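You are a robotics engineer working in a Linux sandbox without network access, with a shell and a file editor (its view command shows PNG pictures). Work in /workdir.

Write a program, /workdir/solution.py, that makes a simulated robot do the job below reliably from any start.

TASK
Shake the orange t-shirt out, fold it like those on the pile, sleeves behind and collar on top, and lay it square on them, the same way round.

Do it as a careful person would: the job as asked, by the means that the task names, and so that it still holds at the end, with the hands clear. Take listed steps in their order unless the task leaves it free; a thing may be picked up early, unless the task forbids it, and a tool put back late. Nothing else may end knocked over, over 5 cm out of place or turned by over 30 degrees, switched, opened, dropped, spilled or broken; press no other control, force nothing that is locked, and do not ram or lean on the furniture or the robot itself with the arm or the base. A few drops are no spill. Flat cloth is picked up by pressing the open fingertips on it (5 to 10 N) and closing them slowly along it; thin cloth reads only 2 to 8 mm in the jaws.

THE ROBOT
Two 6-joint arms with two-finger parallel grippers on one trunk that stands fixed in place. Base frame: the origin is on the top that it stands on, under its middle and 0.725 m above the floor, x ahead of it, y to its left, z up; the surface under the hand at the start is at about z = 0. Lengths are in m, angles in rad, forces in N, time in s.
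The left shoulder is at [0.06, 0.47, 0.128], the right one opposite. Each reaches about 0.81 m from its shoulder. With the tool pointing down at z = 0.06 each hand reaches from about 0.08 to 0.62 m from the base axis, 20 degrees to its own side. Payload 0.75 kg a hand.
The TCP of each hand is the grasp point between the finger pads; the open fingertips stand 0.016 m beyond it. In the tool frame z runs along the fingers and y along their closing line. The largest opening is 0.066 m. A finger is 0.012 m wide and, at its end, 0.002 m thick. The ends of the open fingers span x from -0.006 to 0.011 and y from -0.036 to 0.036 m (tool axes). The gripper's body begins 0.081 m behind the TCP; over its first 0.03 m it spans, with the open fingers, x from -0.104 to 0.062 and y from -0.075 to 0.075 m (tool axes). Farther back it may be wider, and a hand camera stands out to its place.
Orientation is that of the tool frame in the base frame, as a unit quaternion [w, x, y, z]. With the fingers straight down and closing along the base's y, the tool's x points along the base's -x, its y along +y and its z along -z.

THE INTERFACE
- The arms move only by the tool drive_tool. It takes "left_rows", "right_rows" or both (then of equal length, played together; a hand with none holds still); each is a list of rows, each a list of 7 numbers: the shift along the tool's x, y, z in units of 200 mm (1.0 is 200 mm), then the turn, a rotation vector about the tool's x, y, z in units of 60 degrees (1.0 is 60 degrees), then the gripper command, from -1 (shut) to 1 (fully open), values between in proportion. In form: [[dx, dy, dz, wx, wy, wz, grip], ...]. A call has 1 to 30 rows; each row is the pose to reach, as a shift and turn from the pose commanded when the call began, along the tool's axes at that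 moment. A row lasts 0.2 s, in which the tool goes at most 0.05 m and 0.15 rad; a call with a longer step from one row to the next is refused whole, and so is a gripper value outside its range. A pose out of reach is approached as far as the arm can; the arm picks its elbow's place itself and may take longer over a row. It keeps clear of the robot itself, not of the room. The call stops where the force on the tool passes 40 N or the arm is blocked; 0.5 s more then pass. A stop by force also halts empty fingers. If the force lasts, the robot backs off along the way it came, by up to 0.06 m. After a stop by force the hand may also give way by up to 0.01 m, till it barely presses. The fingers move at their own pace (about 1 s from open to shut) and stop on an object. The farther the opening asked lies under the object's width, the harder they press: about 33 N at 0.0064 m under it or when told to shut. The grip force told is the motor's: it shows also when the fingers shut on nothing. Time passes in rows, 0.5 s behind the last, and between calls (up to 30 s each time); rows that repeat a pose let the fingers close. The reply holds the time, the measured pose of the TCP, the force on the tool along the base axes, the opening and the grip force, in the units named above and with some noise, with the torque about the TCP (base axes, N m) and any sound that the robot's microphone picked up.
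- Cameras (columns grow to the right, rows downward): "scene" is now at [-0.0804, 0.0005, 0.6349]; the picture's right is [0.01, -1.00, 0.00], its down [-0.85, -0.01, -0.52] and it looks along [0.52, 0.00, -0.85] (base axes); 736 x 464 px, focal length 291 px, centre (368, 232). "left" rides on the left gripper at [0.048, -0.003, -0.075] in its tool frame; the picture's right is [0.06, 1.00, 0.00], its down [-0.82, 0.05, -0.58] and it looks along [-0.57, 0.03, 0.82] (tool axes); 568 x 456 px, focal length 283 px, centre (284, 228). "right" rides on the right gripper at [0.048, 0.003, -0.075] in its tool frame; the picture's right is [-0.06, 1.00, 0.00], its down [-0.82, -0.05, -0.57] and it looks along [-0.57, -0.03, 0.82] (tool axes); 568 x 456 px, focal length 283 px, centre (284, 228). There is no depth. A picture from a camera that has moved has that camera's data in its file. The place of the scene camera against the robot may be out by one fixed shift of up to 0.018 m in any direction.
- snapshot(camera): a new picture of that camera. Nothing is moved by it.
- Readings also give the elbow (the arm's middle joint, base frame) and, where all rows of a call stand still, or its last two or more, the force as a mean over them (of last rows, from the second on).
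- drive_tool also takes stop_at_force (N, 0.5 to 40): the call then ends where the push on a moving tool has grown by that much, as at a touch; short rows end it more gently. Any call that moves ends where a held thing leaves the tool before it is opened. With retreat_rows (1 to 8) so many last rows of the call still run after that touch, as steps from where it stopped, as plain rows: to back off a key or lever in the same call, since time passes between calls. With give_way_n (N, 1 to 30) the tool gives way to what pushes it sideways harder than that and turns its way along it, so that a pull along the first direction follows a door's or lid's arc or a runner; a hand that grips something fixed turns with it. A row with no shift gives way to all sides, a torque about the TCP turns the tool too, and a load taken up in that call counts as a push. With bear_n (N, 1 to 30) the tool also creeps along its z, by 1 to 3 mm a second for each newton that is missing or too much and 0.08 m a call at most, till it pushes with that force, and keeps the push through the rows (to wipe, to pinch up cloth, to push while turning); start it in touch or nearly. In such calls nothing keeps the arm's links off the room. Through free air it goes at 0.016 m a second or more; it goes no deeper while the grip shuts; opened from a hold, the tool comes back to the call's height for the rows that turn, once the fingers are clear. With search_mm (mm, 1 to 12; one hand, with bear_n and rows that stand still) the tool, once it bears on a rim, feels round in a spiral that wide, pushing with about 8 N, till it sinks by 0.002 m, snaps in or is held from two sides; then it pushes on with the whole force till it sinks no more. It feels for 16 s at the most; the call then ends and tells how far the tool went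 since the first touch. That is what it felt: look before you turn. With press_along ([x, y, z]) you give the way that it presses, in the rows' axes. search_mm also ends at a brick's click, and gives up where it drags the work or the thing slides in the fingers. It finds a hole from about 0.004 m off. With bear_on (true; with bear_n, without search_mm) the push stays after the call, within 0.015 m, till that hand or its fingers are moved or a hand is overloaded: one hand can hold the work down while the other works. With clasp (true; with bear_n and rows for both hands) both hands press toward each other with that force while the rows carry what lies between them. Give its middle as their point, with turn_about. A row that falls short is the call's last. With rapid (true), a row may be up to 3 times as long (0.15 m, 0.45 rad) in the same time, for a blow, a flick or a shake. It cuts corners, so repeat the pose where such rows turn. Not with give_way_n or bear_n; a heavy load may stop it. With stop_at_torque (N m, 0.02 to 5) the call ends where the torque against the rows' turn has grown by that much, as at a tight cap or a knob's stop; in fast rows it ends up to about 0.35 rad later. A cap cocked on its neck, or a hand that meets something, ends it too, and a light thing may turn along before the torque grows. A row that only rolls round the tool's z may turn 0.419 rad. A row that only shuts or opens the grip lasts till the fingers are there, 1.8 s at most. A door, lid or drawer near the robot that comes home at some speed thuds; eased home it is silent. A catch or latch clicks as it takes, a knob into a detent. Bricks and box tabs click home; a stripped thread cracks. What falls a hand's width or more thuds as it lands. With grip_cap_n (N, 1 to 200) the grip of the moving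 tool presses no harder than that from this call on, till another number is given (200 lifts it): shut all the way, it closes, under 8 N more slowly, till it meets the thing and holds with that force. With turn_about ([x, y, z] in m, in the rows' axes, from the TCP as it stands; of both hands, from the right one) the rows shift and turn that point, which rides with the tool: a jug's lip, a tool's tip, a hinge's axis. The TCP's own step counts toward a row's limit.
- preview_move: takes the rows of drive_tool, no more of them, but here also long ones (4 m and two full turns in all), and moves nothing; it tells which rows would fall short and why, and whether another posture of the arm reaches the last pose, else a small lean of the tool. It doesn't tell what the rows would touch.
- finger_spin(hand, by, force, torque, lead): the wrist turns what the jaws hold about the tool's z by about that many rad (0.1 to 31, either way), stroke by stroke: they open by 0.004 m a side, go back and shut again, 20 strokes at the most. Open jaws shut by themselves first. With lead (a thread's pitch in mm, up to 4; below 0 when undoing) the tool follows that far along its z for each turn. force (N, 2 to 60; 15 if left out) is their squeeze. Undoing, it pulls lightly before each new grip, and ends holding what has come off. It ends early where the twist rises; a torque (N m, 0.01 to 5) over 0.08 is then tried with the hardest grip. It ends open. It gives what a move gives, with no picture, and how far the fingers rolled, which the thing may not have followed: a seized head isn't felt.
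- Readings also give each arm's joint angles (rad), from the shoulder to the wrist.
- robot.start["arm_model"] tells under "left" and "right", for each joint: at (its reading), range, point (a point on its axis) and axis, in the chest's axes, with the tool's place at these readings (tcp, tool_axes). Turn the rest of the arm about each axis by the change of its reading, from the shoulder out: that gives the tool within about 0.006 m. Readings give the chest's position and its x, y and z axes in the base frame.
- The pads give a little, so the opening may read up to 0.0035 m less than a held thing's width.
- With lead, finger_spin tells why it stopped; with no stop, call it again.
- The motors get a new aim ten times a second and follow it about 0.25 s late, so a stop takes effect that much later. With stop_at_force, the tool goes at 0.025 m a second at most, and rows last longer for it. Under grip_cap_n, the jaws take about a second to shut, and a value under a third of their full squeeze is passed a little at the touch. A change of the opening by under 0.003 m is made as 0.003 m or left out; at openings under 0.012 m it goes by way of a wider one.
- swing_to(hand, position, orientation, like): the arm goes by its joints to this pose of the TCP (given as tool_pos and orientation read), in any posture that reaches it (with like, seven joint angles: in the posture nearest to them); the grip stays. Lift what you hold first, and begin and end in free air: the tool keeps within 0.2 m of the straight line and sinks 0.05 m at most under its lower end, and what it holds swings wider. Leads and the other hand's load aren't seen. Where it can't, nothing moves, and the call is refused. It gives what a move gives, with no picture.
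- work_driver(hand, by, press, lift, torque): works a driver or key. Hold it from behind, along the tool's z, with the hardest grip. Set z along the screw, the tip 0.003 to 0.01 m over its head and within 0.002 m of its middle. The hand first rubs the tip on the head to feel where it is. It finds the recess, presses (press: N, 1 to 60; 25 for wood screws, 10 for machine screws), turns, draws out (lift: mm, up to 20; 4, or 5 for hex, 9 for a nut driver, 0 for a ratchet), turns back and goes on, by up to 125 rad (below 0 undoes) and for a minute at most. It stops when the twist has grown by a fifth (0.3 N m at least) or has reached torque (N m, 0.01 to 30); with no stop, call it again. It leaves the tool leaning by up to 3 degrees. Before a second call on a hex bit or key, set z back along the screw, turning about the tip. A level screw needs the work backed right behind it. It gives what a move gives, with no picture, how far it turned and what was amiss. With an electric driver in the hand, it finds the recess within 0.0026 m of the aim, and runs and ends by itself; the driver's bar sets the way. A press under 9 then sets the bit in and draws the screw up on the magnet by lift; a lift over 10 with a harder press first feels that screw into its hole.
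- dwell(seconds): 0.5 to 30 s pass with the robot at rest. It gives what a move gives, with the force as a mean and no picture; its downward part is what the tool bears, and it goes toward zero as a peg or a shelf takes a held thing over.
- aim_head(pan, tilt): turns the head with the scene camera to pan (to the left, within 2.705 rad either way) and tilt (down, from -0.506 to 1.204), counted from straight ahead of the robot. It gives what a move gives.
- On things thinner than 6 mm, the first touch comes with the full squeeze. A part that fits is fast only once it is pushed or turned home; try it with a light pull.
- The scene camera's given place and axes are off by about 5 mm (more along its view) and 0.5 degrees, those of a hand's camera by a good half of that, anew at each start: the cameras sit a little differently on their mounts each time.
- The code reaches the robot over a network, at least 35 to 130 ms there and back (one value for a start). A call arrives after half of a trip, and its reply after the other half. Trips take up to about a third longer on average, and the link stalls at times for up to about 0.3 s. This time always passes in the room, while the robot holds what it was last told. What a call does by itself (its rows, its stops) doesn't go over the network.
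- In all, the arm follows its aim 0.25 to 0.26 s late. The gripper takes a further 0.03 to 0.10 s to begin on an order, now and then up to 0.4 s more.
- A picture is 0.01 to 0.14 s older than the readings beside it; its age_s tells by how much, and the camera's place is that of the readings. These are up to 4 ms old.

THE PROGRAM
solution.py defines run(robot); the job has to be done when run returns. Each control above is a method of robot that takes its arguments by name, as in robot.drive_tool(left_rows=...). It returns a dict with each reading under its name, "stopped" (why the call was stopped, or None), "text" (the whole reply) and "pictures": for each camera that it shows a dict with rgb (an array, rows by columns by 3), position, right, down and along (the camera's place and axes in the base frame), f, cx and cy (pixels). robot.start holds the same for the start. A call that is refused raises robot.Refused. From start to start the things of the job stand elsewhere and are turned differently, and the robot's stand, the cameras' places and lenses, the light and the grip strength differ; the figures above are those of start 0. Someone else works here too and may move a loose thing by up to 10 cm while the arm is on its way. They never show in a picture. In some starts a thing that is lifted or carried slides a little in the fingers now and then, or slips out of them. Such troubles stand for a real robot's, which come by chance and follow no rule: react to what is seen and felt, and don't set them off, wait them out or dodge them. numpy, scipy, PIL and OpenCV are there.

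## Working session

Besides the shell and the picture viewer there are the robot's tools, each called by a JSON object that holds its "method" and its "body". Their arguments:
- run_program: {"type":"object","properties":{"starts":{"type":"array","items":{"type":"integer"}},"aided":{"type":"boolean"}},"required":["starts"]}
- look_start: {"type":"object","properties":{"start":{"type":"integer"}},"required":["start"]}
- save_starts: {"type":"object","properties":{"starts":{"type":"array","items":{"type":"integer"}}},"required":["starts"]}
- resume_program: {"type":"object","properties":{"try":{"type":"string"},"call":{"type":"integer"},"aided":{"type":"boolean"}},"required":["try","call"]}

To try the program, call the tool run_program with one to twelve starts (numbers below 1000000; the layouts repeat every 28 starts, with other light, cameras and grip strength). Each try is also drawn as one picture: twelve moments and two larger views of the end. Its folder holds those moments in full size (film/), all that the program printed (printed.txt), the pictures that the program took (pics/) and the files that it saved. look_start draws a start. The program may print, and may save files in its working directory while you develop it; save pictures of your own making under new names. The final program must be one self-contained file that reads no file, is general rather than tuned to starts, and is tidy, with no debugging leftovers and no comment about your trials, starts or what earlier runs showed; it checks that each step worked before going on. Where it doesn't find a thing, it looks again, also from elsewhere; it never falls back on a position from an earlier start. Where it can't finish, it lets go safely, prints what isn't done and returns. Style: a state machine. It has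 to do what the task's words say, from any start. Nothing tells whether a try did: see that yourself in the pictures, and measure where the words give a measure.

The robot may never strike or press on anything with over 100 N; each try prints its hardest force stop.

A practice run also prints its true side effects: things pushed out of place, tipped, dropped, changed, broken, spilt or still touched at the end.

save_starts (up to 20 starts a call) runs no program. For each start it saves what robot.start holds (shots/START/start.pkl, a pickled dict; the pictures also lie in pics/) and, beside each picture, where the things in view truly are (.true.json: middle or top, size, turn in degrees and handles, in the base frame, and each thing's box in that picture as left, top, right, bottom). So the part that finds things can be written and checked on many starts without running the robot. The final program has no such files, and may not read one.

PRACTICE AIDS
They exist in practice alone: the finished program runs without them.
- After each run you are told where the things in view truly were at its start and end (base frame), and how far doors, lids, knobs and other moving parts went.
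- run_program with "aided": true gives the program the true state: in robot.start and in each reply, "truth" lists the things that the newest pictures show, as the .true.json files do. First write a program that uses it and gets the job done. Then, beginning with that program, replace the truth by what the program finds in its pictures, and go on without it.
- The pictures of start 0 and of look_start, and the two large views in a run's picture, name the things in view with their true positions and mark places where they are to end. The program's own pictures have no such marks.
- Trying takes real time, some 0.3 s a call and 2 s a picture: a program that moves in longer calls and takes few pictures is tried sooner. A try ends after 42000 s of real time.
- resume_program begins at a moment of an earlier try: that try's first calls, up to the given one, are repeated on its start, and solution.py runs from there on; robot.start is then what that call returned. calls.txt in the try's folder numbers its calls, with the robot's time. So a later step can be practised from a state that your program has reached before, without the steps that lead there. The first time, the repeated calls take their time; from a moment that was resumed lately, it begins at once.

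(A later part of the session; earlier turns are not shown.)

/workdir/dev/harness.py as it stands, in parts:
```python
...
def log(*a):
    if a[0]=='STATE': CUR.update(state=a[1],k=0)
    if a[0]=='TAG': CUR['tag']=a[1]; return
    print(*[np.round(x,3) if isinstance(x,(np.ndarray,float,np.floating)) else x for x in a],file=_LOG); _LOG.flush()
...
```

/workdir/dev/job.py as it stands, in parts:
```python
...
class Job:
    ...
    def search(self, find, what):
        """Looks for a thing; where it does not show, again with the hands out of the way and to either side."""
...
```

View /workdir/dev/o.png

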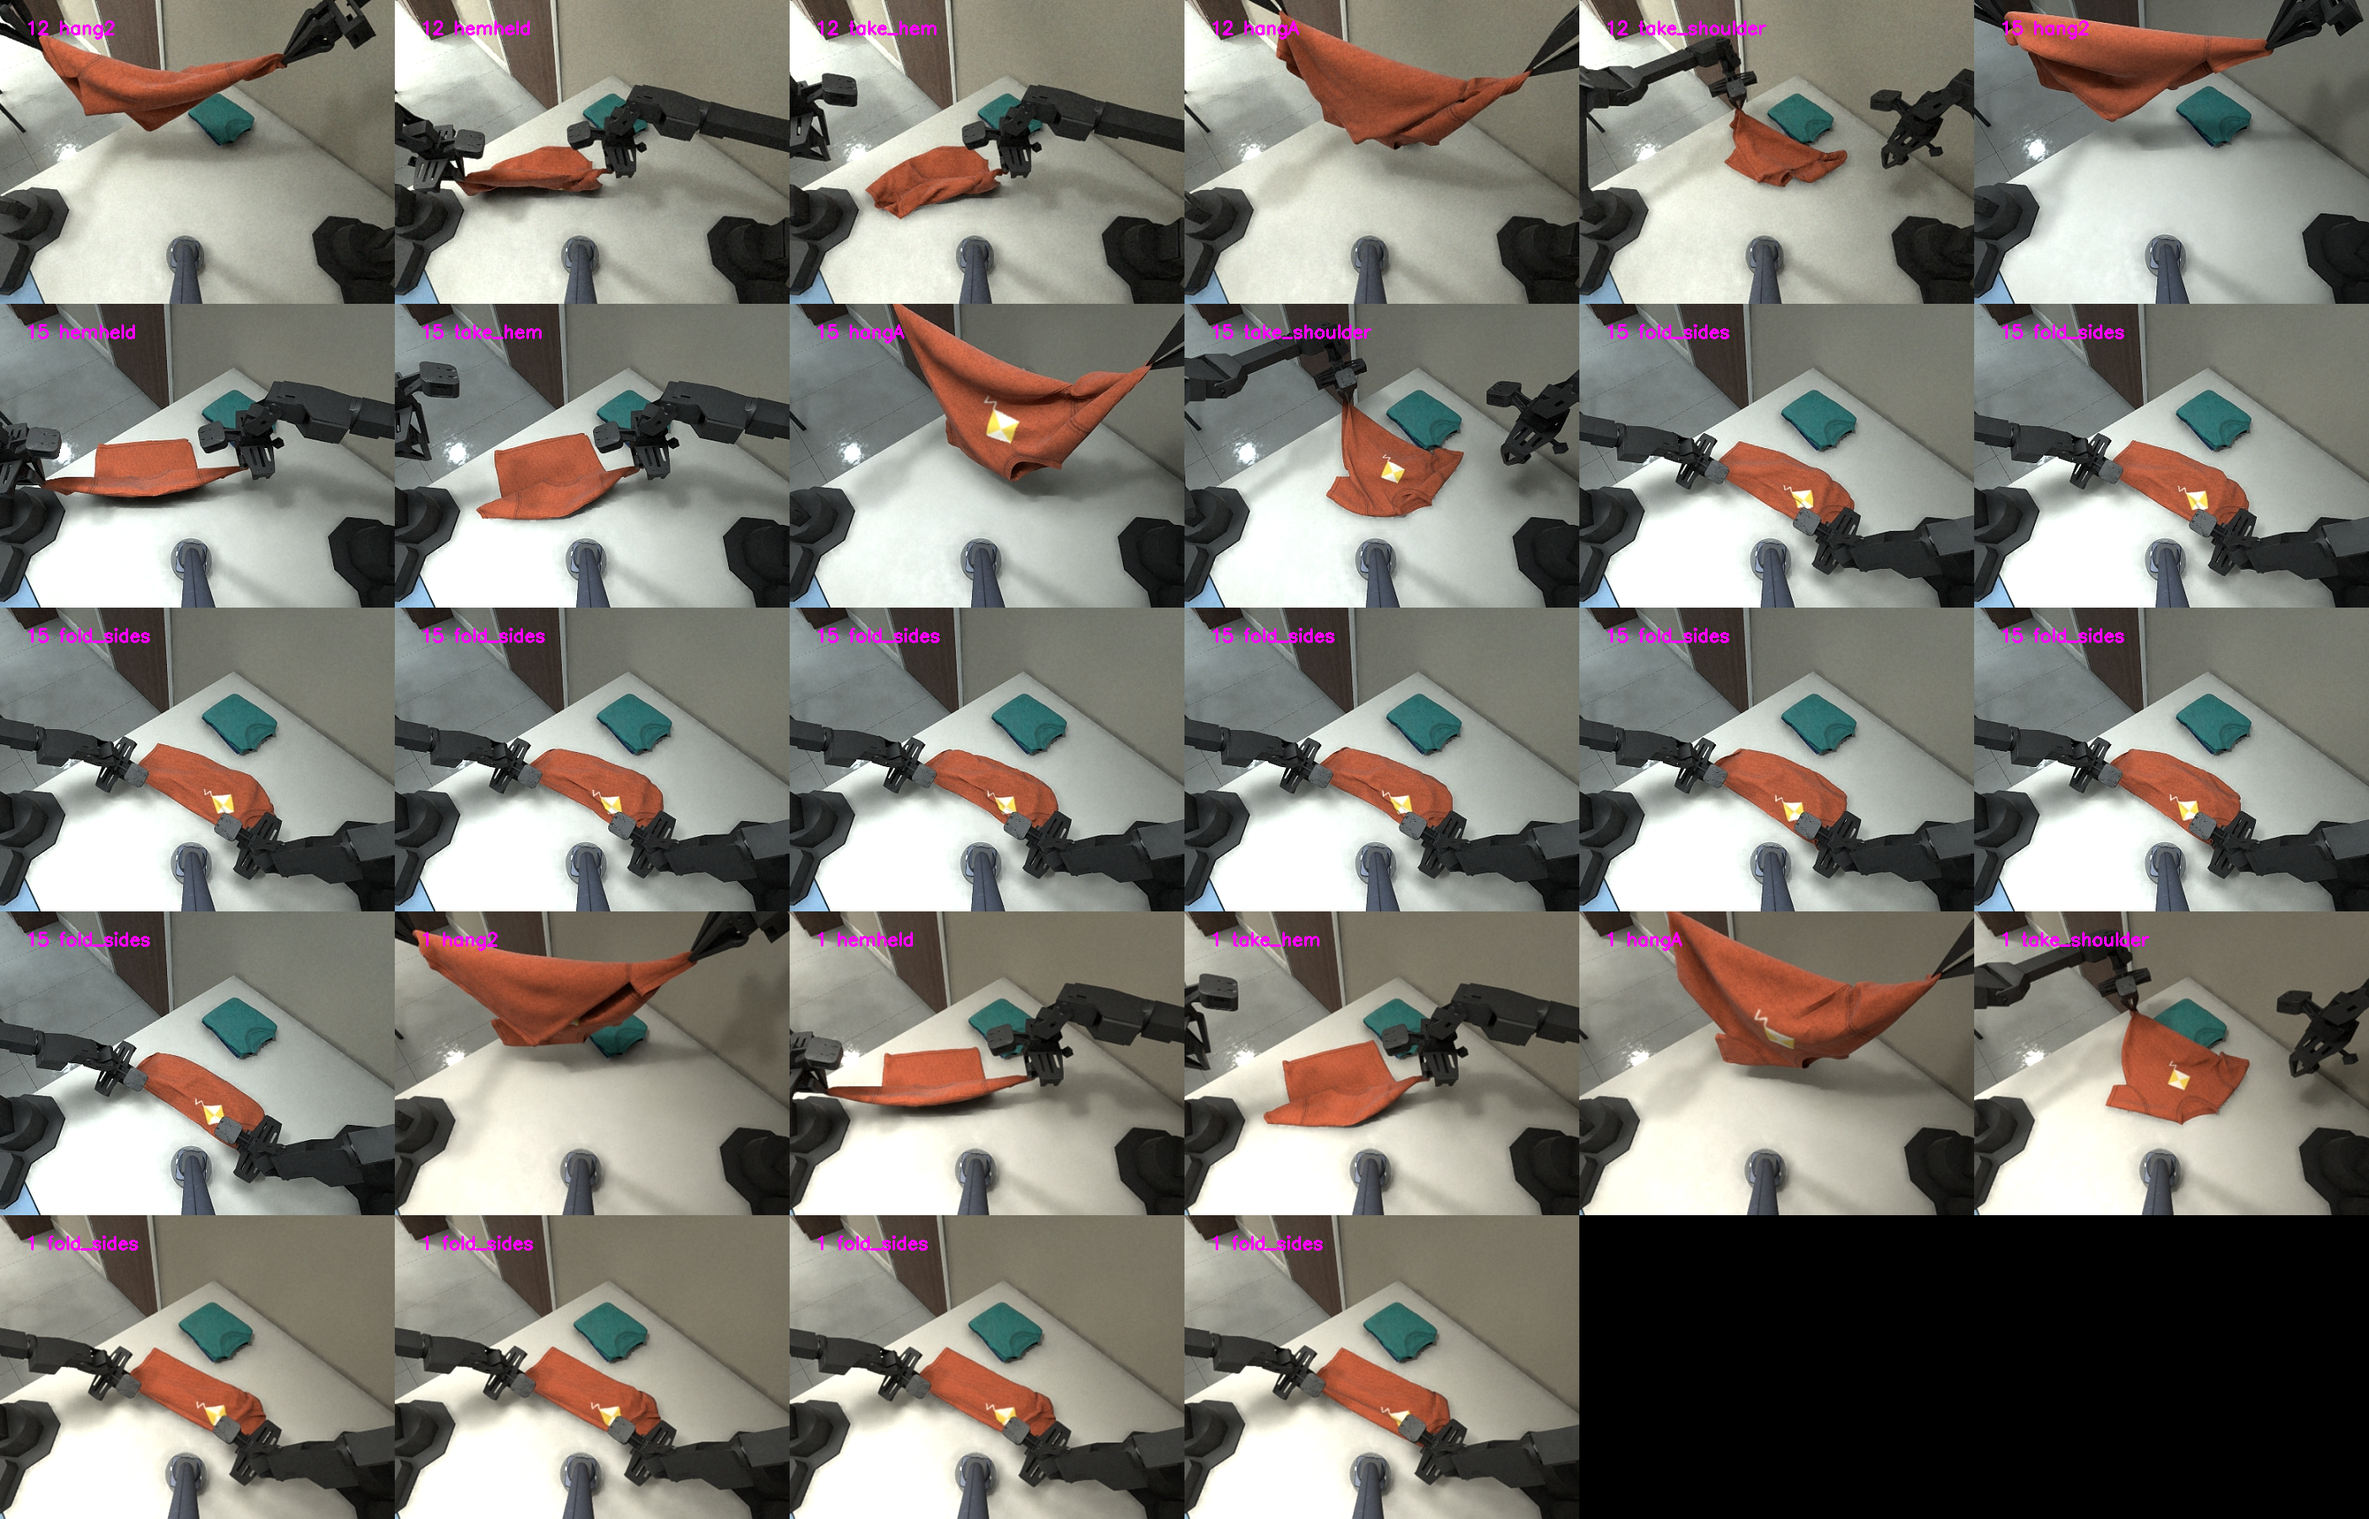

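```bash
cd /workdir/dev; sed -n '/STATE take_hem/,$p' ../runs/021_start12/log.txt | cut -c1-200; echo; sed -n '/STATE take_fold/,$p' ../runs/021_start1/log.txt | cut -c1-220
```

```text
STATE take_hem
  #37 t=74.5 (2731s) n=3 rapid | l [0.137, 0.323, 0.275] F[-1.6, 3.0, -5.0] w0.0403 
LOOK take_hem
  #38 snap scene [[0.179, 0.24, 0.017], [0.163, 0.361, 0.004], [0.359, 0.141, 0.001], [0.195, -0.066, 0.167]] [0.276, -0.032, 0.002] 0.51
HEM 0.935 228.581 [0.179 0.382]
  #39 t=76.5 (2799s) n=6 rapid | l [0.223, 0.311, 0.09] F[-1.1, -1.7, 3.8] w0.0403 
  #40 t=77.6 (2837s) n=2 | l [0.231, 0.317, 0.063] F[-0.7, -1.5, 3.6] w0.0403 
LOOK take_hem1
  #41 snap left [[0.179, 0.24, 0.017], [0.163, 0.361, 0.004], [0.359, 0.141, 0.001], [0.194, -0.066, 0.167]] [0.276, -0.032, 0.002] 0.51
SIGHT [ 6.833  8.562 -4.767] [-0.059 -0.544 -2.786] 288 1.0
  #42 t=78.8 (2866s) n=2 | l [0.219, 0.303, 0.028] F[1.4, 0.0, 3.5] w0.0403 
  #43 t=86.6 (3099s) n=9 bear_n | l [0.216, 0.301, 0.018] F[-0.5, 0.6, 8.7] w0.0035 
PINCH left [0.218 0.3   0.025] [0.216 0.301 0.018] 0.004
STATE lay_by_diagonal
  #44 t=88.9 (3212s) n=8 rapid | l [0.304, 0.18, 0.559] F[-6.6, 2.1, -11.0] w0.0034 | r [0.236, -0.061, 0.291] F[3.0, 10.1, 4.7] w0.0024 
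  #45 t=92.0 (3350s) n=7 rapid | l [0.305, 0.181, 0.561] F[-4.2, 3.5, -12.5] w0.0034 | r [0.235, -0.063, 0.281] F[0.2, -0.1, -6.3] w0.0024 
  #46 t=93.5 (3419s) n=4 rapid | l [0.317, 0.193, 0.457] F[0.2, -0.8, 3.4] w0.0034 | r [0.188, -0.185, 0.452] F[-3.7, -4.9, -11.1] w0.0024 
  #47 t=95.7 (3512s) n=5 rapid | l [0.316, 0.193, 0.451] F[-6.6, 4.5, -12.0] w0.0034 | r [0.19, -0.185, 0.454] F[-4.0, -6.0, -12.4] w0.0024 
LOOK hangA
  #48 snap scene [[0.228, 0.057, 0.208], [0.32, 0.195, 0.366], [0.327, 0.144, 0.173], [0.202, -0.193, 0.445]] [0.219, -0.078, 0.246] 0.19
  #49 t=97.1 (3557s) n=3 rapid | l [0.178, 0.241, 0.378] F[4.0, -3.3, 5.1] w0.0034 | r [0.046, -0.135, 0.382] F[1.4, 2.6, 4.5] w0.0024 
  #50 t=100.2 (3640s) n=11 | l [0.466, 0.131, 0.104] F[-9.7, 6.2, -1.2] w0.0034 | r [0.34, -0.241, 0.106] F[-7.5, -4.1, -0.8] w0.0024 
LOOK lay_by_diagonal
  #51 snap scene [[0.223, 0.04, 0.015], [0.464, 0.157, 0.022], [0.297, 0.15, 0.001], [0.35, -0.246, 0.097]] [0.269, -0.07, 0.001] 0.42
YOKE 1.0 0.767 197.35 [ 0.02  -0.009]
STATE take_shoulder
  #52 t=104.0 (3734s) n=12 rapid | r [0.227, -0.282, 0.202] F[5.6, 4.8, 3.4] w0.0404 
LOOK take_shoulder
  #53 snap scene [[0.223, 0.04, 0.014], [0.464, 0.158, 0.022], [0.297, 0.151, 0.001], [0.382, -0.259, 0.015]] [0.269, -0.07, 0.001] 0.45
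YOKE 1.0 0.767 197.29 [ 0.018 -0.01 ]
SHOULDER 1.0 197.29 [ 0.231 -0.103]
  #54 t=105.9 (3781s) n=5 rapid | r [0.262, -0.015, 0.082] F[-5.4, -12.1, -1.6] w0.0404 
  #55 t=106.9 (3806s) n=2 | r [0.255, -0.012, 0.062] F[1.5, 2.3, 3.9] w0.0404 
LOOK take_shoulder1
  #56 snap right [[0.223, 0.04, 0.014], [0.465, 0.158, 0.022], [0.297, 0.151, 0.001], [0.382, -0.259, 0.015]] [0.269, -0.07, 0.001] 0.45
SIGHT [ 4.546 -6.661  3.476] [1.088 0.351 1.517] 482 0.946
  #57 t=107.9 (3830s) n=1 | r [0.257, -0.007, 0.024] F[-4.2, -10.7, 0.7] w0.0404 
  #58 t=111.5 (3977s) n=9 bear_n | r [0.252, 0.006, 0.016] F[-4.3, -9.0, 8.4] w0.005 
PINCH right [0.251 0.002 0.025] [0.252 0.006 0.016] 0.005
STATE fold_sides
  #59 t=113.7 (4053s) n=7 rapid | l [0.34, 0.187, 0.449] F[0.5, -15.7, 3.7] w0.0034 | r [0.192, -0.115, 0.441] F[3.4, 4.7, -12.1] w0.0047 
  #60 t=116.7 (4129s) n=7 rapid | l [0.336, 0.191, 0.452] F[-13.2, -7.1, -11.8] w0.0034 | r [0.191, -0.116, 0.446] F[2.5, 0.3, -17.8] w0.0047 
  #61 t=118.6 (4197s) n=3 rapid | l [0.277, 0.211, 0.379] F[0.4, 0.3, -0.4] w0.0 | r [0.074, -0.129, 0.373] F[0.0, 2.5, 3.5] w0.0047 stopped in row 3 (left hand): the held thing left the tool; the com
TROUBLE stopped in row 3 (left hand): the held thing left the tool; the commanded pose is now the measured one
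LOOK trouble
  #62 snap scene [[0.058, -0.14, 0.324], [0.035, -0.077, 0.088], [0.034, -0.145, 0.213], [0.105, -0.157, 0.098]] [0.078, -0.147, 0.306] 0.12
STATE give_up
  #63 t=122.2 (4312s) n=11 rapid | l [0.2, 0.397, 0.242] F[2.4, -2.6, 4.1] w0.04 
  #64 t=125.0 (4455s) n=11 rapid | l [0.199, 0.398, 0.24] F[2.6, -1.5, 3.6] w0.04 | r [0.219, -0.116, 0.067] F[-0.5, 1.6, 3.4] w0.0047 
  #65 t=128.1 (4591s) n=8 rapid | r [0.201, -0.396, 0.24] F[3.5, 1.1, 4.7] w0.0397 

STATE take_fold
AGAIN retake
  #79 t=143.0 (4744s) n=7 rapid | l [0.239, 0.202, 0.085] F[-3.9, 7.0, -1.1] w0.0395 | r [0.092, -0.14, 0.081] F[0.4, -6.8, -1.2] w0.0401 
  #80 t=144.0 (4759s) n=2 | l [0.244, 0.197, 0.029] F[2.1, -1.6, 3.5] w0.0395 | r [0.092, -0.133, 0.027] F[1.2, 2.0, 4.4] w0.0401 
  #81 t=152.3 (5140s) n=9 bear_n | l [0.244, 0.195, 0.019] F[-0.5, 1.3, 8.0] w0.0064 | r [0.092, -0.13, 0.024] F[-0.6, 0.8, 7.9] w0.0088 
PINCH left [0.244 0.195 0.028] [0.244 0.195 0.019] 0.006
PINCH right [ 0.093 -0.132  0.027] [ 0.092 -0.13   0.024] 0.009
STATE fold_sides
  #82 t=154.9 (5222s) n=7 rapid | l [0.355, 0.209, 0.447] F[-10.4, 3.5, -13.3] w0.0051 | r [0.184, -0.125, 0.452] F[-3.7, -8.8, -15.3] w0.0052 
  #83 t=157.8 (5304s) n=7 rapid | l [0.354, 0.209, 0.453] F[-10.7, 2.9, -14.1] w0.0051 | r [0.185, -0.126, 0.451] F[-3.2, -7.5, -14.6] w0.0052 
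  #84 t=159.0 (5343s) n=3 rapid | l [0.253, 0.194, 0.379] F[6.9, -6.1, 7.6] w0.005 | r [0.079, -0.132, 0.377] F[-0.4, 9.3, 7.8] w0.0052 
  #85 t=161.4 (5414s) n=9 | l [0.43, 0.096, 0.185] F[-13.8, 9.6, -5.9] w0.005 | r [0.262, -0.234, 0.196] F[0.9, 2.2, 4.5] w0.0052 
  #86 t=163.6 (5482s) n=8 | l [0.241, 0.198, 0.033] F[4.0, -8.1, -2.7] w0.005 | r [0.075, -0.134, 0.032] F[3.1, -5.7, 1.4] w0.0052 
LOOK fold_sides
  #87 snap scene [[0.375, 0.14, 0.002], [0.301, 0.186, 0.001], [0.228, -0.165, 0.018], [0.193, -0.097, 0.001]] [0.113, -0.196, 0.003] 0.5
AGAIN back up
TROUBLE there is no time to begin anew
LOOK trouble
  #88 snap scene [[0.375, 0.14, 0.002], [0.301, 0.186, 0.001], [0.228, -0.164, 0.018], [0.193, -0.097, 0.001]] [0.113, -0.196, 0.003] 0.5
STATE give_up
  #89 t=167.1 (5589s) n=12 rapid | l [0.194, 0.402, 0.237] F[-0.5, -0.4, -5.4] w0.04 
  #90 t=170.1 (5743s) n=11 rapid | l [0.193, 0.402, 0.238] F[-0.9, -0.4, -3.6] w0.04 | r [0.217, -0.123, 0.062] F[0.6, 1.3, 4.3] w0.0051 
  #91 t=172.6 (5848s) n=8 rapid | r [0.2, -0.4, 0.24] F[2.9, 1.2, 4.0] w0.0401 
```

```bash
cd /workdir/dev; COLS=4 RES=0.0012 BOX="(0.02,0.56),(-0.36,0.28)" python3 sh.py 021 'take_shoulder' all; cp o.png o1.png; python3 - <<'E'
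import re
for s in (1,2,12,15,16,17,18,19,20,21,25,26):
    L=open(f'/workdir/runs/021_start{s}/log.txt').read()
    print(s,[l[:70] for l in L.split('\n') if l.startswith(('SIGHT','PINCH again'))], [l.split()[-1] for l in L.split('\n') if l.startswith('PINCH')])
E
```

```text
1 ['SIGHT [ 5.956  9.222 -0.733] [-1.764 -0.851  0.241] 138 0.899', 'SIGHT [  6.881 -11.871   0.054] [-0.344 -0.316 -1.478] 669 1.0'] ['0.003', '0.003', '0.003', '0.004', '0.003', '0.006', '0.009']
2 ['SIGHT [ 2.496 11.951  1.064] [0.48  0.786 1.413] 106 0.991', 'SIGHT [ 3.803 -0.197  0.19 ] [ 0.296 -0.235 -0.277] 333 1.0'] ['0.004', '0.002', '0.004', '0.003', '0.004', '0.004', '0.004', '0.007', '0.008']
12 ['SIGHT [ 6.833  8.562 -4.767] [-0.059 -0.544 -2.786] 288 1.0', 'SIGHT [ 4.546 -6.661  3.476] [1.088 0.351 1.517] 482 0.946'] ['0.003', '0.003', '0.004', '0.004', '0.005']
15 ['SIGHT [7.657 3.458 0.354] [ 0.234 -2.529 -0.287] 216 0.921', 'SIGHT [ 7.604 -1.754 -0.096] [-0.133  0.211 -0.46 ] 152 1.0'] ['0.003', '0.006', '0.004', '0.002', '0.003', '0.008', '0.004', '0.004', '0.004', '0.004', '0.007', '0.004', '0.007', '0.004', '0.006']
16 ['SIGHT [ 2.201 12.038 -3.339] [-1.233 -4.304 -4.806] 203 0.931', 'SIGHT [ 7.353  5.247 -1.113] [-0.54  -0.597  5.113] 351 1.0'] ['0.003', '0.008', '0.003', '0.003', '0.005', '0.007', '0.007']
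17 ['SIGHT [ 8.015 10.46   0.379] [ 0.856  0.492 -1.222] 140 1.0', 'SIGHT [ 4.243 -4.386  0.71 ] [-0.874 -0.861 -1.553] 736 1.0'] ['0.004', '0.003', '0.004', '0.003', '0.008', '0.008']
18 ['SIGHT [ 8.304 17.745 -2.39 ] [ 2.115  2.777 -2.069] 296 0.946', 'SIGHT [6.236 1.41  1.24 ] [ 0.142 -0.375  6.115] 190 1.0'] ['0.003', '0.002', '0.008', '0.004', '0.007', '0.007']
19 ['SIGHT [11.401  3.495 -4.118] [-0.386 -0.652 -5.751] 210 1.0', 'SIGHT [-4.538  6.833  3.773] [ 1.96  -2.187 -0.018] 108 1.0'] ['0.005', '0.004', '0.004', '0.005', '0.003', '0.004', '0.008', '0.007', '0.007']
20 ['SIGHT [ 7.419  5.71  -0.429] [0.814 1.115 1.954] 200 1.0', 'SIGHT [ 1.187 12.819  1.66 ] [ 1.533 -1.075  1.929] 413 1.0', 'PINCH again right [ 0.172 -0.019  0.025] [ 0.176 -0.019  0.019] 0.005'] ['0.004', '0.004', '0.003', '0.003', '0.0', '0.005', '0.007', '0.007']
21 ['SIGHT [7.089 6.054 4.287] [ 0.837 -0.883  1.366] 232 1.0', 'SIGHT [ 3.889  7.941 -0.639] [ 0.857 -1.858  3.41 ] 250 1.0'] ['0.004', '0.003', '0.004', '0.003', '0.007', '0.007']
25 ['SIGHT [ 7.885  4.794 -0.23 ] [-0.4   -1.492 -1.732] 230 0.974', 'SIGHT [ 3.149  3.448 -1.404] [-0.395 -0.615  4.023] 355 1.0'] ['0.004', '0.002', '0.003', '0.004', '0.004', '0.006', '0.007']
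26 ['SIGHT [15.405  3.823  5.026] [ 2.172  0.131 -0.215] 233 0.983', 'SIGHT [ 5.098  1.758 -1.393] [ 2.531  1.521 -3.954] 328 1.0'] ['0.004', '0.003', '0.003', '0.004', '0.008', '0.007', '0.006']
```

View /workdir/dev/o1.png

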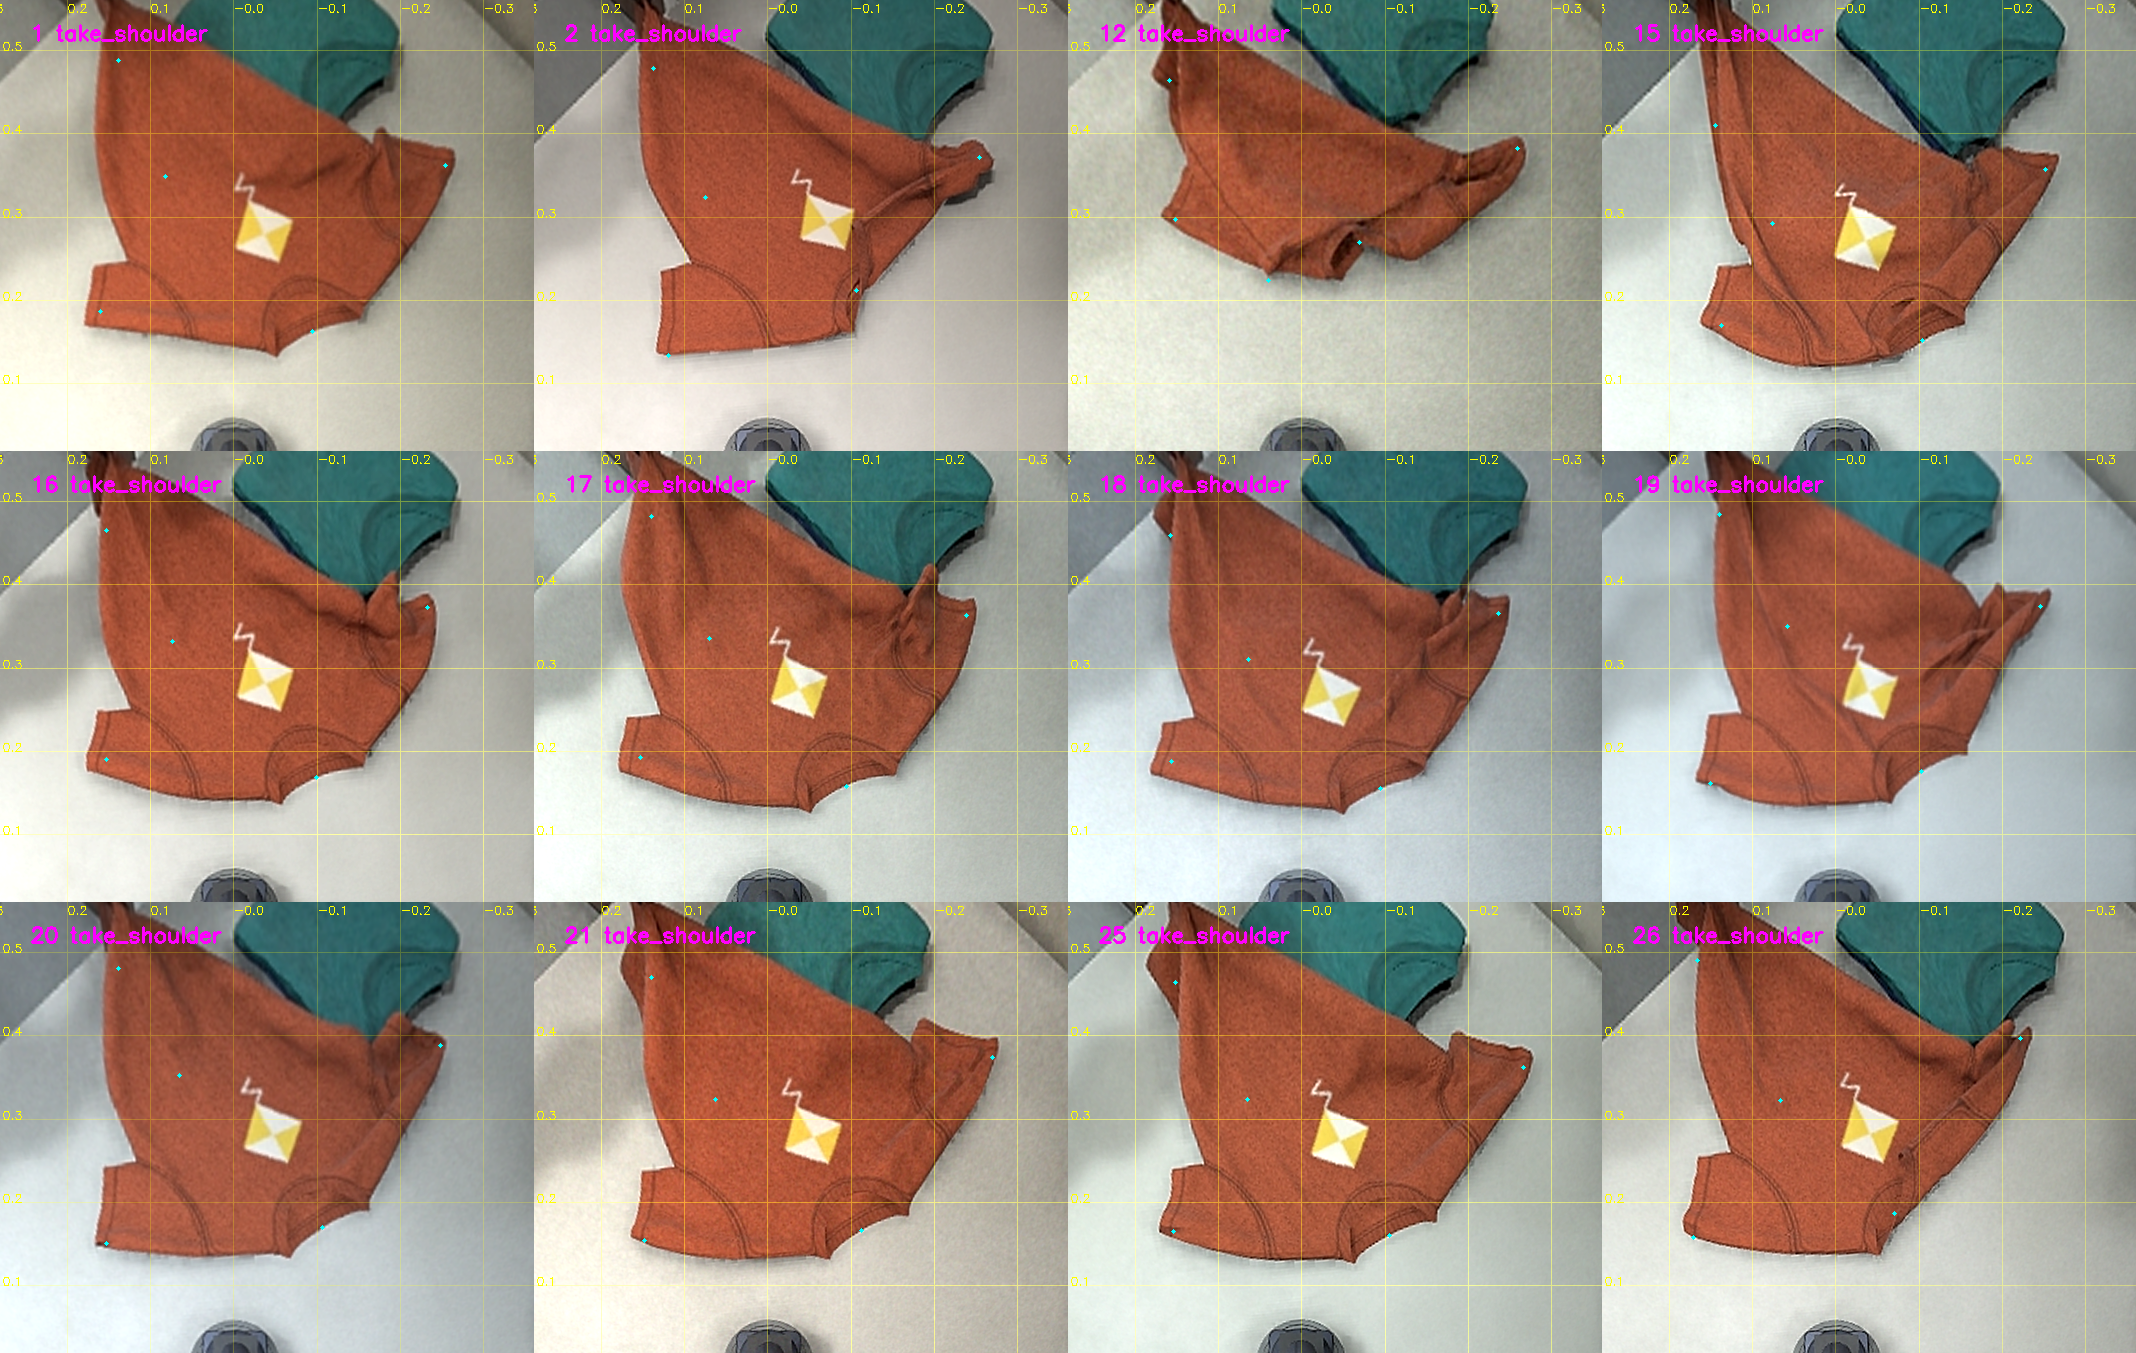

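```bash
cd /workdir/dev; cat > pw.py <<'E'
import re,glob,sys,numpy as np
for run in sys.argv[1:]:
  for s in sorted(int(d.split('start')[1]) for d in glob.glob(f'/workdir/runs/{run}_start*')):
    L=open(f'/workdir/runs/{run}_start{s}/log.txt').read()
    for part in L.split('STATE take_hem')[1:]:
        seg=re.split('STATE ',part); out=[]
        def first(name):
            return next((x for x in seg if x.startswith(name)),'')
        w=lambda t,h:[float(x) for x in re.findall(r'\| '+h+r' \[.*?\] F\[.*?\] w([\d.]+)',t)]
        hem=w(seg[0],'l')[-1:]; hem2=w(first('lay_by_diagonal'),'l')[-1:]; sh=w(first('take_shoulder'),'r')[-1:]; f=first('fold_sides')
        st=re.search(r'STRIP (.*)',part); he=re.search(r'HELD (.*)',part)
        print(run,s,'hem',hem,hem2,'sh',sh,'held',w(f,'l')[3:4],w(f,'r')[3:4],'|',re.sub(r'^\[.*?\] \S+ ','',st[1])[:130] if st else None)
E
python3 pw.py 019 020 021
```

```text
019 0 hem [0.0044] [0.0039] sh [0.0037] held [0.0039] [0.0035] | [0.173 0.172 0.172 0.173 0.175 0.175 0.172 0.171 0.17 ] 0.434 0.002 neck 0.019 creases 0.8
019 1 hem [0.0037] [0.0032] sh [0.0033] held [0.0031] [0.0033] | [0.177 0.178 0.178 0.18  0.179 0.18  0.178 0.179 0.18 ] 0.435 0.002 neck 0.002 creases 0.28
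019 2 hem [0.0036] [0.0034] sh [0.0082] held [0.0029] [0.0031] | [0.176 0.178 0.177 0.18  0.18  0.179 0.179 0.178 0.179] 0.435 0.002 neck 0.013 creases 0.24
019 3 hem [0.0088] [0.0035] sh [0.0044] held [0.0033] [0.004] | [0.176 0.178 0.176 0.178 0.174 0.172 0.17  0.169 0.169] 0.434 0.002 neck -0.003 creases 0.64
019 4 hem [0.0037] [0.0035] sh [] held [] [] | None
019 5 hem [0.0034] [0.003] sh [0.0082] held [0.003] [0.003] | [0.177 0.18  0.177 0.177 0.177 0.177 0.175 0.174 0.17 ] 0.433 0.002 neck 0.012 creases 0.16
019 6 hem [0.0036] [0.0031] sh [0.0023] held [0.003] [0.0021] | [0.172 0.174 0.174 0.175 0.175 0.176 0.176 0.175 0.173] 0.432 0.001 neck 0.002 creases 1.32
019 7 hem [0.0039] [0.0036] sh [0.0031] held [0.0036] [0.0031] | [0.165 0.163 0.101 0.185 0.167 0.17  0.173 0.174 0.176] 0.435 0.01 neck -0.009 creases 3.0
019 8 hem [0.0038] [0.0031] sh [0.0039] held [0.003] [0.0036] | [0.171 0.17  0.169 0.169 0.171 0.172 0.174 0.172 0.173] 0.429 0.009 neck 0.009 creases 0.64
019 9 hem [0.0033] [0.0027] sh [0.0033] held [0.0027] [0.003] | [0.185 0.182 0.18  0.178 0.177 0.176 0.175 0.174 0.174] 0.43 0.009 neck -0.009 creases 0.08
019 10 hem [0.0042] [0.0037] sh [] held [] [] | None
019 11 hem [0.0029] [0.0024] sh [0.0034] held [0.0024] [0.0032] | [0.175 0.177 0.177 0.18  0.18  0.179 0.17  0.165 0.159] 0.421 0.006 neck -0.006 creases 2.64
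020 0 hem [0.0035] [0.003] sh [0.0032] held [0.003] [0.0032] | [0.175 0.17  0.167 0.166 0.17  0.169 0.171 0.173 0.171] 0.432 0.004 neck 0.016 creases 0.6
020 3 hem [0.0048] [0.0042] sh [0.0398] held [] [] | None
020 3 hem [0.0035] [0.0033] sh [0.0044] held [0.0033] [0.0042] | [0.183 0.184 0.183 0.185 0.186 0.186 0.183 0.181 0.178] 0.434 0.002 neck -0.002 creases 0.0
020 4 hem [0.004] [0.0037] sh [0.0075] held [0.0037] [0.0032] | [0.171 0.176 0.178 0.18  0.182 0.182 0.184 0.186 0.186] 0.428 0.003 neck 0.011 creases 1.2
020 4 hem [0.0045] [0.003] sh [0.04] held [] [] | None
020 7 hem [0.0034] [0.0034] sh [0.0034] held [0.0034] [0.0034] | [0.185 0.185 0.183 0.182 0.183 0.181 0.182 0.183 0.184] 0.428 0.005 neck -0.003 creases 1.6
020 9 hem [0.003] [0.0024] sh [0.0036] held [0.0021] [0.0036] | [0.175 0.176 0.175 0.176 0.178 0.179 0.177 0.173 0.172] 0.432 0.003 neck 0.012 creases 0.0
020 9 hem [0.0045] [0.0039] sh [0.0402] held [] [] | None
020 10 hem [0.0042] [0.0033] sh [0.0396] held [] [] | None
020 10 hem [0.0033] [0.0031] sh [0.0037] held [0.0031] [0.0035] | [0.178 0.179 0.178 0.18  0.181 0.181 0.183 0.182 0.18 ] 0.427 0.004 neck 0.026 creases 0.32
020 13 hem [0.0037] [0.0036] sh [0.0031] held [0.0036] [0.0031] | [0.172 0.175 0.175 0.174 0.174 0.176 0.175 0.176 0.179] 0.429 0.007 neck 0.001 creases 0.16
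020 14 hem [0.0036] [0.0033] sh [0.003] held [0.003] [0.003] | [0.17  0.175 0.178 0.178 0.178 0.178 0.178 0.178 0.178] 0.432 0.001 neck -0.001 creases 0.0
020 14 hem [0.003] [0.0026] sh [0.003] held [0.0026] [0.003] | [0.173 0.184 0.187 0.18  0.181 0.185 0.188 0.178 0.167] 0.43 0.01 neck -0.014 creases 1.12
020 22 hem [0.004] [0.0027] sh [0.0023] held [0.0023] [0.0023] | [0.172 0.172 0.173 0.172 0.172 0.174 0.176 0.176 0.171] 0.421 0.009 neck 0.006 creases 1.36
020 23 hem [0.0038] [0.0036] sh [0.0398] held [] [] | None
020 23 hem [0.0026] [0.0024] sh [0.0036] held [0.0024] [0.0036] | None
020 24 hem [0.0032] [0.003] sh [0.004] held [0.003] [0.0037] | [0.165 0.169 0.167 0.169 0.169 0.171 0.171 0.171 0.168] 0.428 0.003 neck 0.006 creases 2.28
020 27 hem [0.0039] [0.0035] sh [0.04] held [] [] | None
020 27 hem [0.0046] [0.0041] sh [0.0403] held [] [] | None
021 1 hem [0.0039] [0.0036] sh [0.0032] held [0.0035] [0.0031] | [0.176 0.177 0.175 0.173 0.174 0.177 0.18  0.181 0.183] 0.428 0.005 neck -0.015 creases 6.88
021 2 hem [0.0031] [0.0029] sh [0.0041] held [0.0029] [0.0038] | [0.15  0.158 0.16  0.161 0.162 0.161 0.164 0.165 0.166] 0.43 0.005 neck 0.008 creases 0.0
021 12 hem [0.0035] [0.0034] sh [0.005] held [] [] | None
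021 15 hem [0.0025] [0.0025] sh [0.0034] held [0.0025] [0.0034] | [0.194 0.207 0.195 0.184 0.183 0.182 0.175 0.167 0.161] 0.437 0.013 neck -0.046 creases 3.52
021 16 hem [0.0034] [0.0032] sh [0.0046] held [0.0032] [0.004] | [0.168 0.171 0.171 0.171 0.171 0.172 0.175 0.176 0.176] 0.429 0.003 neck 0.001 creases 0.0
021 17 hem [0.004] [0.0032] sh [0.0032] held [0.0032] [0.0029] | [0.168 0.17  0.171 0.17  0.17  0.169 0.168 0.169 0.169] 0.433 0.006 neck -0.003 creases 0.24
021 18 hem [0.0085] [0.0039] sh [0.0037] held [0.0039] [0.0035] | [0.163 0.171 0.171 0.166 0.165 0.163 0.164 0.166 0.166] 0.433 0.004 neck 0.0 creases 1.64
021 19 hem [0.0046] [0.0042] sh [0.0032] held [0.0042] [0.0032] | [0.168 0.169 0.169 0.167 0.167 0.168 0.168 0.171 0.172] 0.433 0.007 neck -0.001 creases 0.6
021 20 hem [0.0034] [0.0031] sh [0.0048] held [0.0031] [0.0041] | [0.172 0.176 0.176 0.175 0.175 0.176 0.176 0.176 0.174] 0.429 0.001 neck 0.002 creases 0.0
021 21 hem [0.0036] [0.0029] sh [0.0032] held [0.0027] [0.0032] | [0.164 0.163 0.163 0.16  0.158 0.16  0.165 0.167 0.166] 0.432 0.007 neck -0.009 creases 0.16
021 25 hem [0.0035] [0.0027] sh [0.0035] held [0.0027] [0.0035] | [0.168 0.17  0.171 0.169 0.17  0.172 0.172 0.174 0.17 ] 0.431 0.003 neck -0.005 creases 0.56
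021 26 hem [0.0036] [0.0033] sh [0.0077] held [0.0033] [0.003] | [0.161 0.164 0.165 0.165 0.169 0.17  0.17  0.167 0.166] 0.431 0.002 neck 0.001 creases 0.0
```

```bash
cd /workdir/dev; COLS=4 RES=0.0014 BOX="(0.0,0.56),(-0.25,0.42)" python3 sh.py 021 'find_tips1,spread,take_sleeve' 12,20,19; cp o.png o1.png; grep -h "^HEM" ../runs/0{19,20,21}_start*/log.txt | sort -k3 -n | tr '\n' ';'; echo; grep -h "^SPREAD" ../runs/0{19,20,21}_start*/log.txt | sort -k2 -n | cut -c8- | tr '\n' ';'; sed -n '1,/STATE take_hem/p' ../runs/021_start12/log.txt | grep -E "snap|PINCH|LENGTH|STATE" | cut -c1-200
```

```text
HEM 1.0 180.149 [0.291 0.324];HEM 0.826 191.67 [0.327 0.268];HEM 1.0 192.657 [0.315 0.276];HEM 1.0 195.397 [0.314 0.273];HEM 1.0 196.344 [0.314 0.267];HEM 0.957 196.877 [0.326 0.303];HEM 1.0 197.307 [0.339 0.307];HEM 0.957 197.383 [0.332 0.307];HEM 0.957 197.664 [0.331 0.299];HEM 1.0 198.08 [0.314 0.295];HEM 1.0 198.495 [0.313 0.304];HEM 1.0 198.707 [0.335 0.324];HEM 1.0 198.803 [0.337 0.314];HEM 1.0 198.874 [0.334 0.317];HEM 0.978 199.146 [0.328 0.31 ];HEM 1.0 199.315 [0.31  0.317];HEM 0.913 199.324 [0.311 0.296];HEM 1.0 199.62 [0.322 0.319];HEM 0.935 200.05 [0.301 0.305];HEM 0.957 200.245 [0.329 0.318];HEM 1.0 200.259 [0.285 0.313];HEM 1.0 200.262 [0.314 0.303];HEM 1.0 200.56 [0.285 0.29 ];HEM 1.0 200.885 [0.31  0.301];HEM 1.0 201.189 [0.312 0.291];HEM 1.0 201.344 [0.303 0.285];HEM 0.957 201.512 [0.333 0.33 ];HEM 1.0 201.752 [0.307 0.321];HEM 1.0 201.776 [0.31  0.321];HEM 1.0 201.955 [0.314 0.32 ];HEM 1.0 203.17 [0.319 0.322];HEM 1.0 203.671 [0.315 0.335];HEM 0.935 203.702 [0.321 0.33 ];HEM 0.957 204.145 [0.316 0.311];HEM 0.891 204.311 [0.317 0.322];HEM 1.0 204.553 [0.312 0.322];HEM 0.957 204.815 [0.313 0.327];HEM 1.0 205.261 [0.305 0.321];HEM 1.0 205.489 [0.31  0.306];HEM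 0.957 205.717 [0.312 0.31 ];HEM 1.0 206.477 [0.289 0.337];HEM 0.913 206.978 [0.228 0.318];HEM 0.935 228.581 [0.179 0.382];
0.073 0.137;0.081 0.101;0.083 0.139;0.087 0.161;0.109 0.137;0.123 0.107;0.125 0.083;0.129 0.081;0.129 0.097;0.131 0.085;0.133 0.097;0.133 0.101;0.135 0.097;0.137 0.099;0.139 0.105;0.145 0.107;0.147 0.067;0.147 0.111;0.149 0.097;0.151 0.091;0.153 0.091;0.155 0.113;0.159 0.121;0.159 0.123;0.161 0.129;0.169 0.135;0.171 0.115;0.193 0.143;0.197 0.147;0.199 0.145;0.201 0.139;0.207 0.151;0.213 0.171;0.221 0.165;0.233 0.161;0.237 0.169;0.237 0.173;0.237 0.193;0.239 0.175;0.241 0.187;0.241 0.203;0.251 0.267;0.255 0.277;0.259 0.269;0.261 0.273;0.267 0.215;0.271 0.279;0.275 0.223;STATE survey
  #2 snap scene [[0.272, 0.232, 0.002], [0.297, 0.178, 0.002], [0.292, 0.22, 0.023], [0.209, 0.202, 0.001]] [0.245, 0.15, 0.003] 0.21
STATE pick_up
  #3 snap scene [[0.272, 0.232, 0.002], [0.297, 0.178, 0.002], [0.292, 0.22, 0.023], [0.209, 0.202, 0.001]] [0.245, 0.15, 0.003] 0.21
STATE find_tips
  #9 snap scene [[0.213, 0.015, 0.126], [0.23, -0.047, 0.154], [0.241, -0.109, 0.23], [0.193, -0.068, 0.129]] [0.214, -0.066, 0.257] 0.14
LENGTH 0.39
  #11 snap scene [[0.214, 0.203, 0.002], [0.201, 0.158, 0.002], [0.253, 0.164, 0.001], [0.176, 0.104, 0.005]] [0.213, 0.188, 0.036] 0.15
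PINCH right [0.175 0.123 0.025] [0.164 0.126 0.014] 0.003
STATE find_tips
  #17 snap scene [[0.192, 0.016, 0.257], [0.182, 0.031, 0.094], [0.249, 0.067, 0.13], [0.224, 0.042, 0.561]] [0.298, 0.069, 0.374] 0.13
LENGTH 0.558
  #19 snap scene [[0.202, -0.265, 0.002], [0.222, -0.05, 0.002], [0.256, -0.059, 0.005], [0.205, -0.284, 0.329]] [0.285, -0.255, 0.102] 0.2
PINCH left [ 0.219 -0.056  0.025] [ 0.218 -0.056  0.016] 0.003
STATE spread
  #25 snap scene [[0.308, 0.133, 0.185], [0.297, 0.307, 0.386], [0.32, 0.317, 0.389], [0.302, -0.155, 0.388]] [0.362, 0.076, 0.303] 0.3
  #27 snap scene [[0.248, 0.151, 0.004], [0.149, 0.296, 0.027], [0.174, 0.299, 0.032], [0.152, -0.145, 0.033]] [0.238, 0.076, 0.015] 0.38
STATE take_sleeve
  #29 snap scene [[0.248, 0.151, 0.004], [0.141, 0.308, 0.01], [0.164, 0.311, 0.018], [0.151, -0.145, 0.032]] [0.238, 0.076, 0.015] 0.39
PINCH left [0.253 0.164 0.025] [0.25  0.163 0.019] 0.004
STATE lay_by_sleeves
  #36 snap scene [[0.151, 0.296, 0.141], [0.179, 0.362, 0.002], [0.359, 0.143, 0.002], [0.194, -0.065, 0.166]] [0.266, -0.026, 0.002] 0.48
STATE take_hem
```

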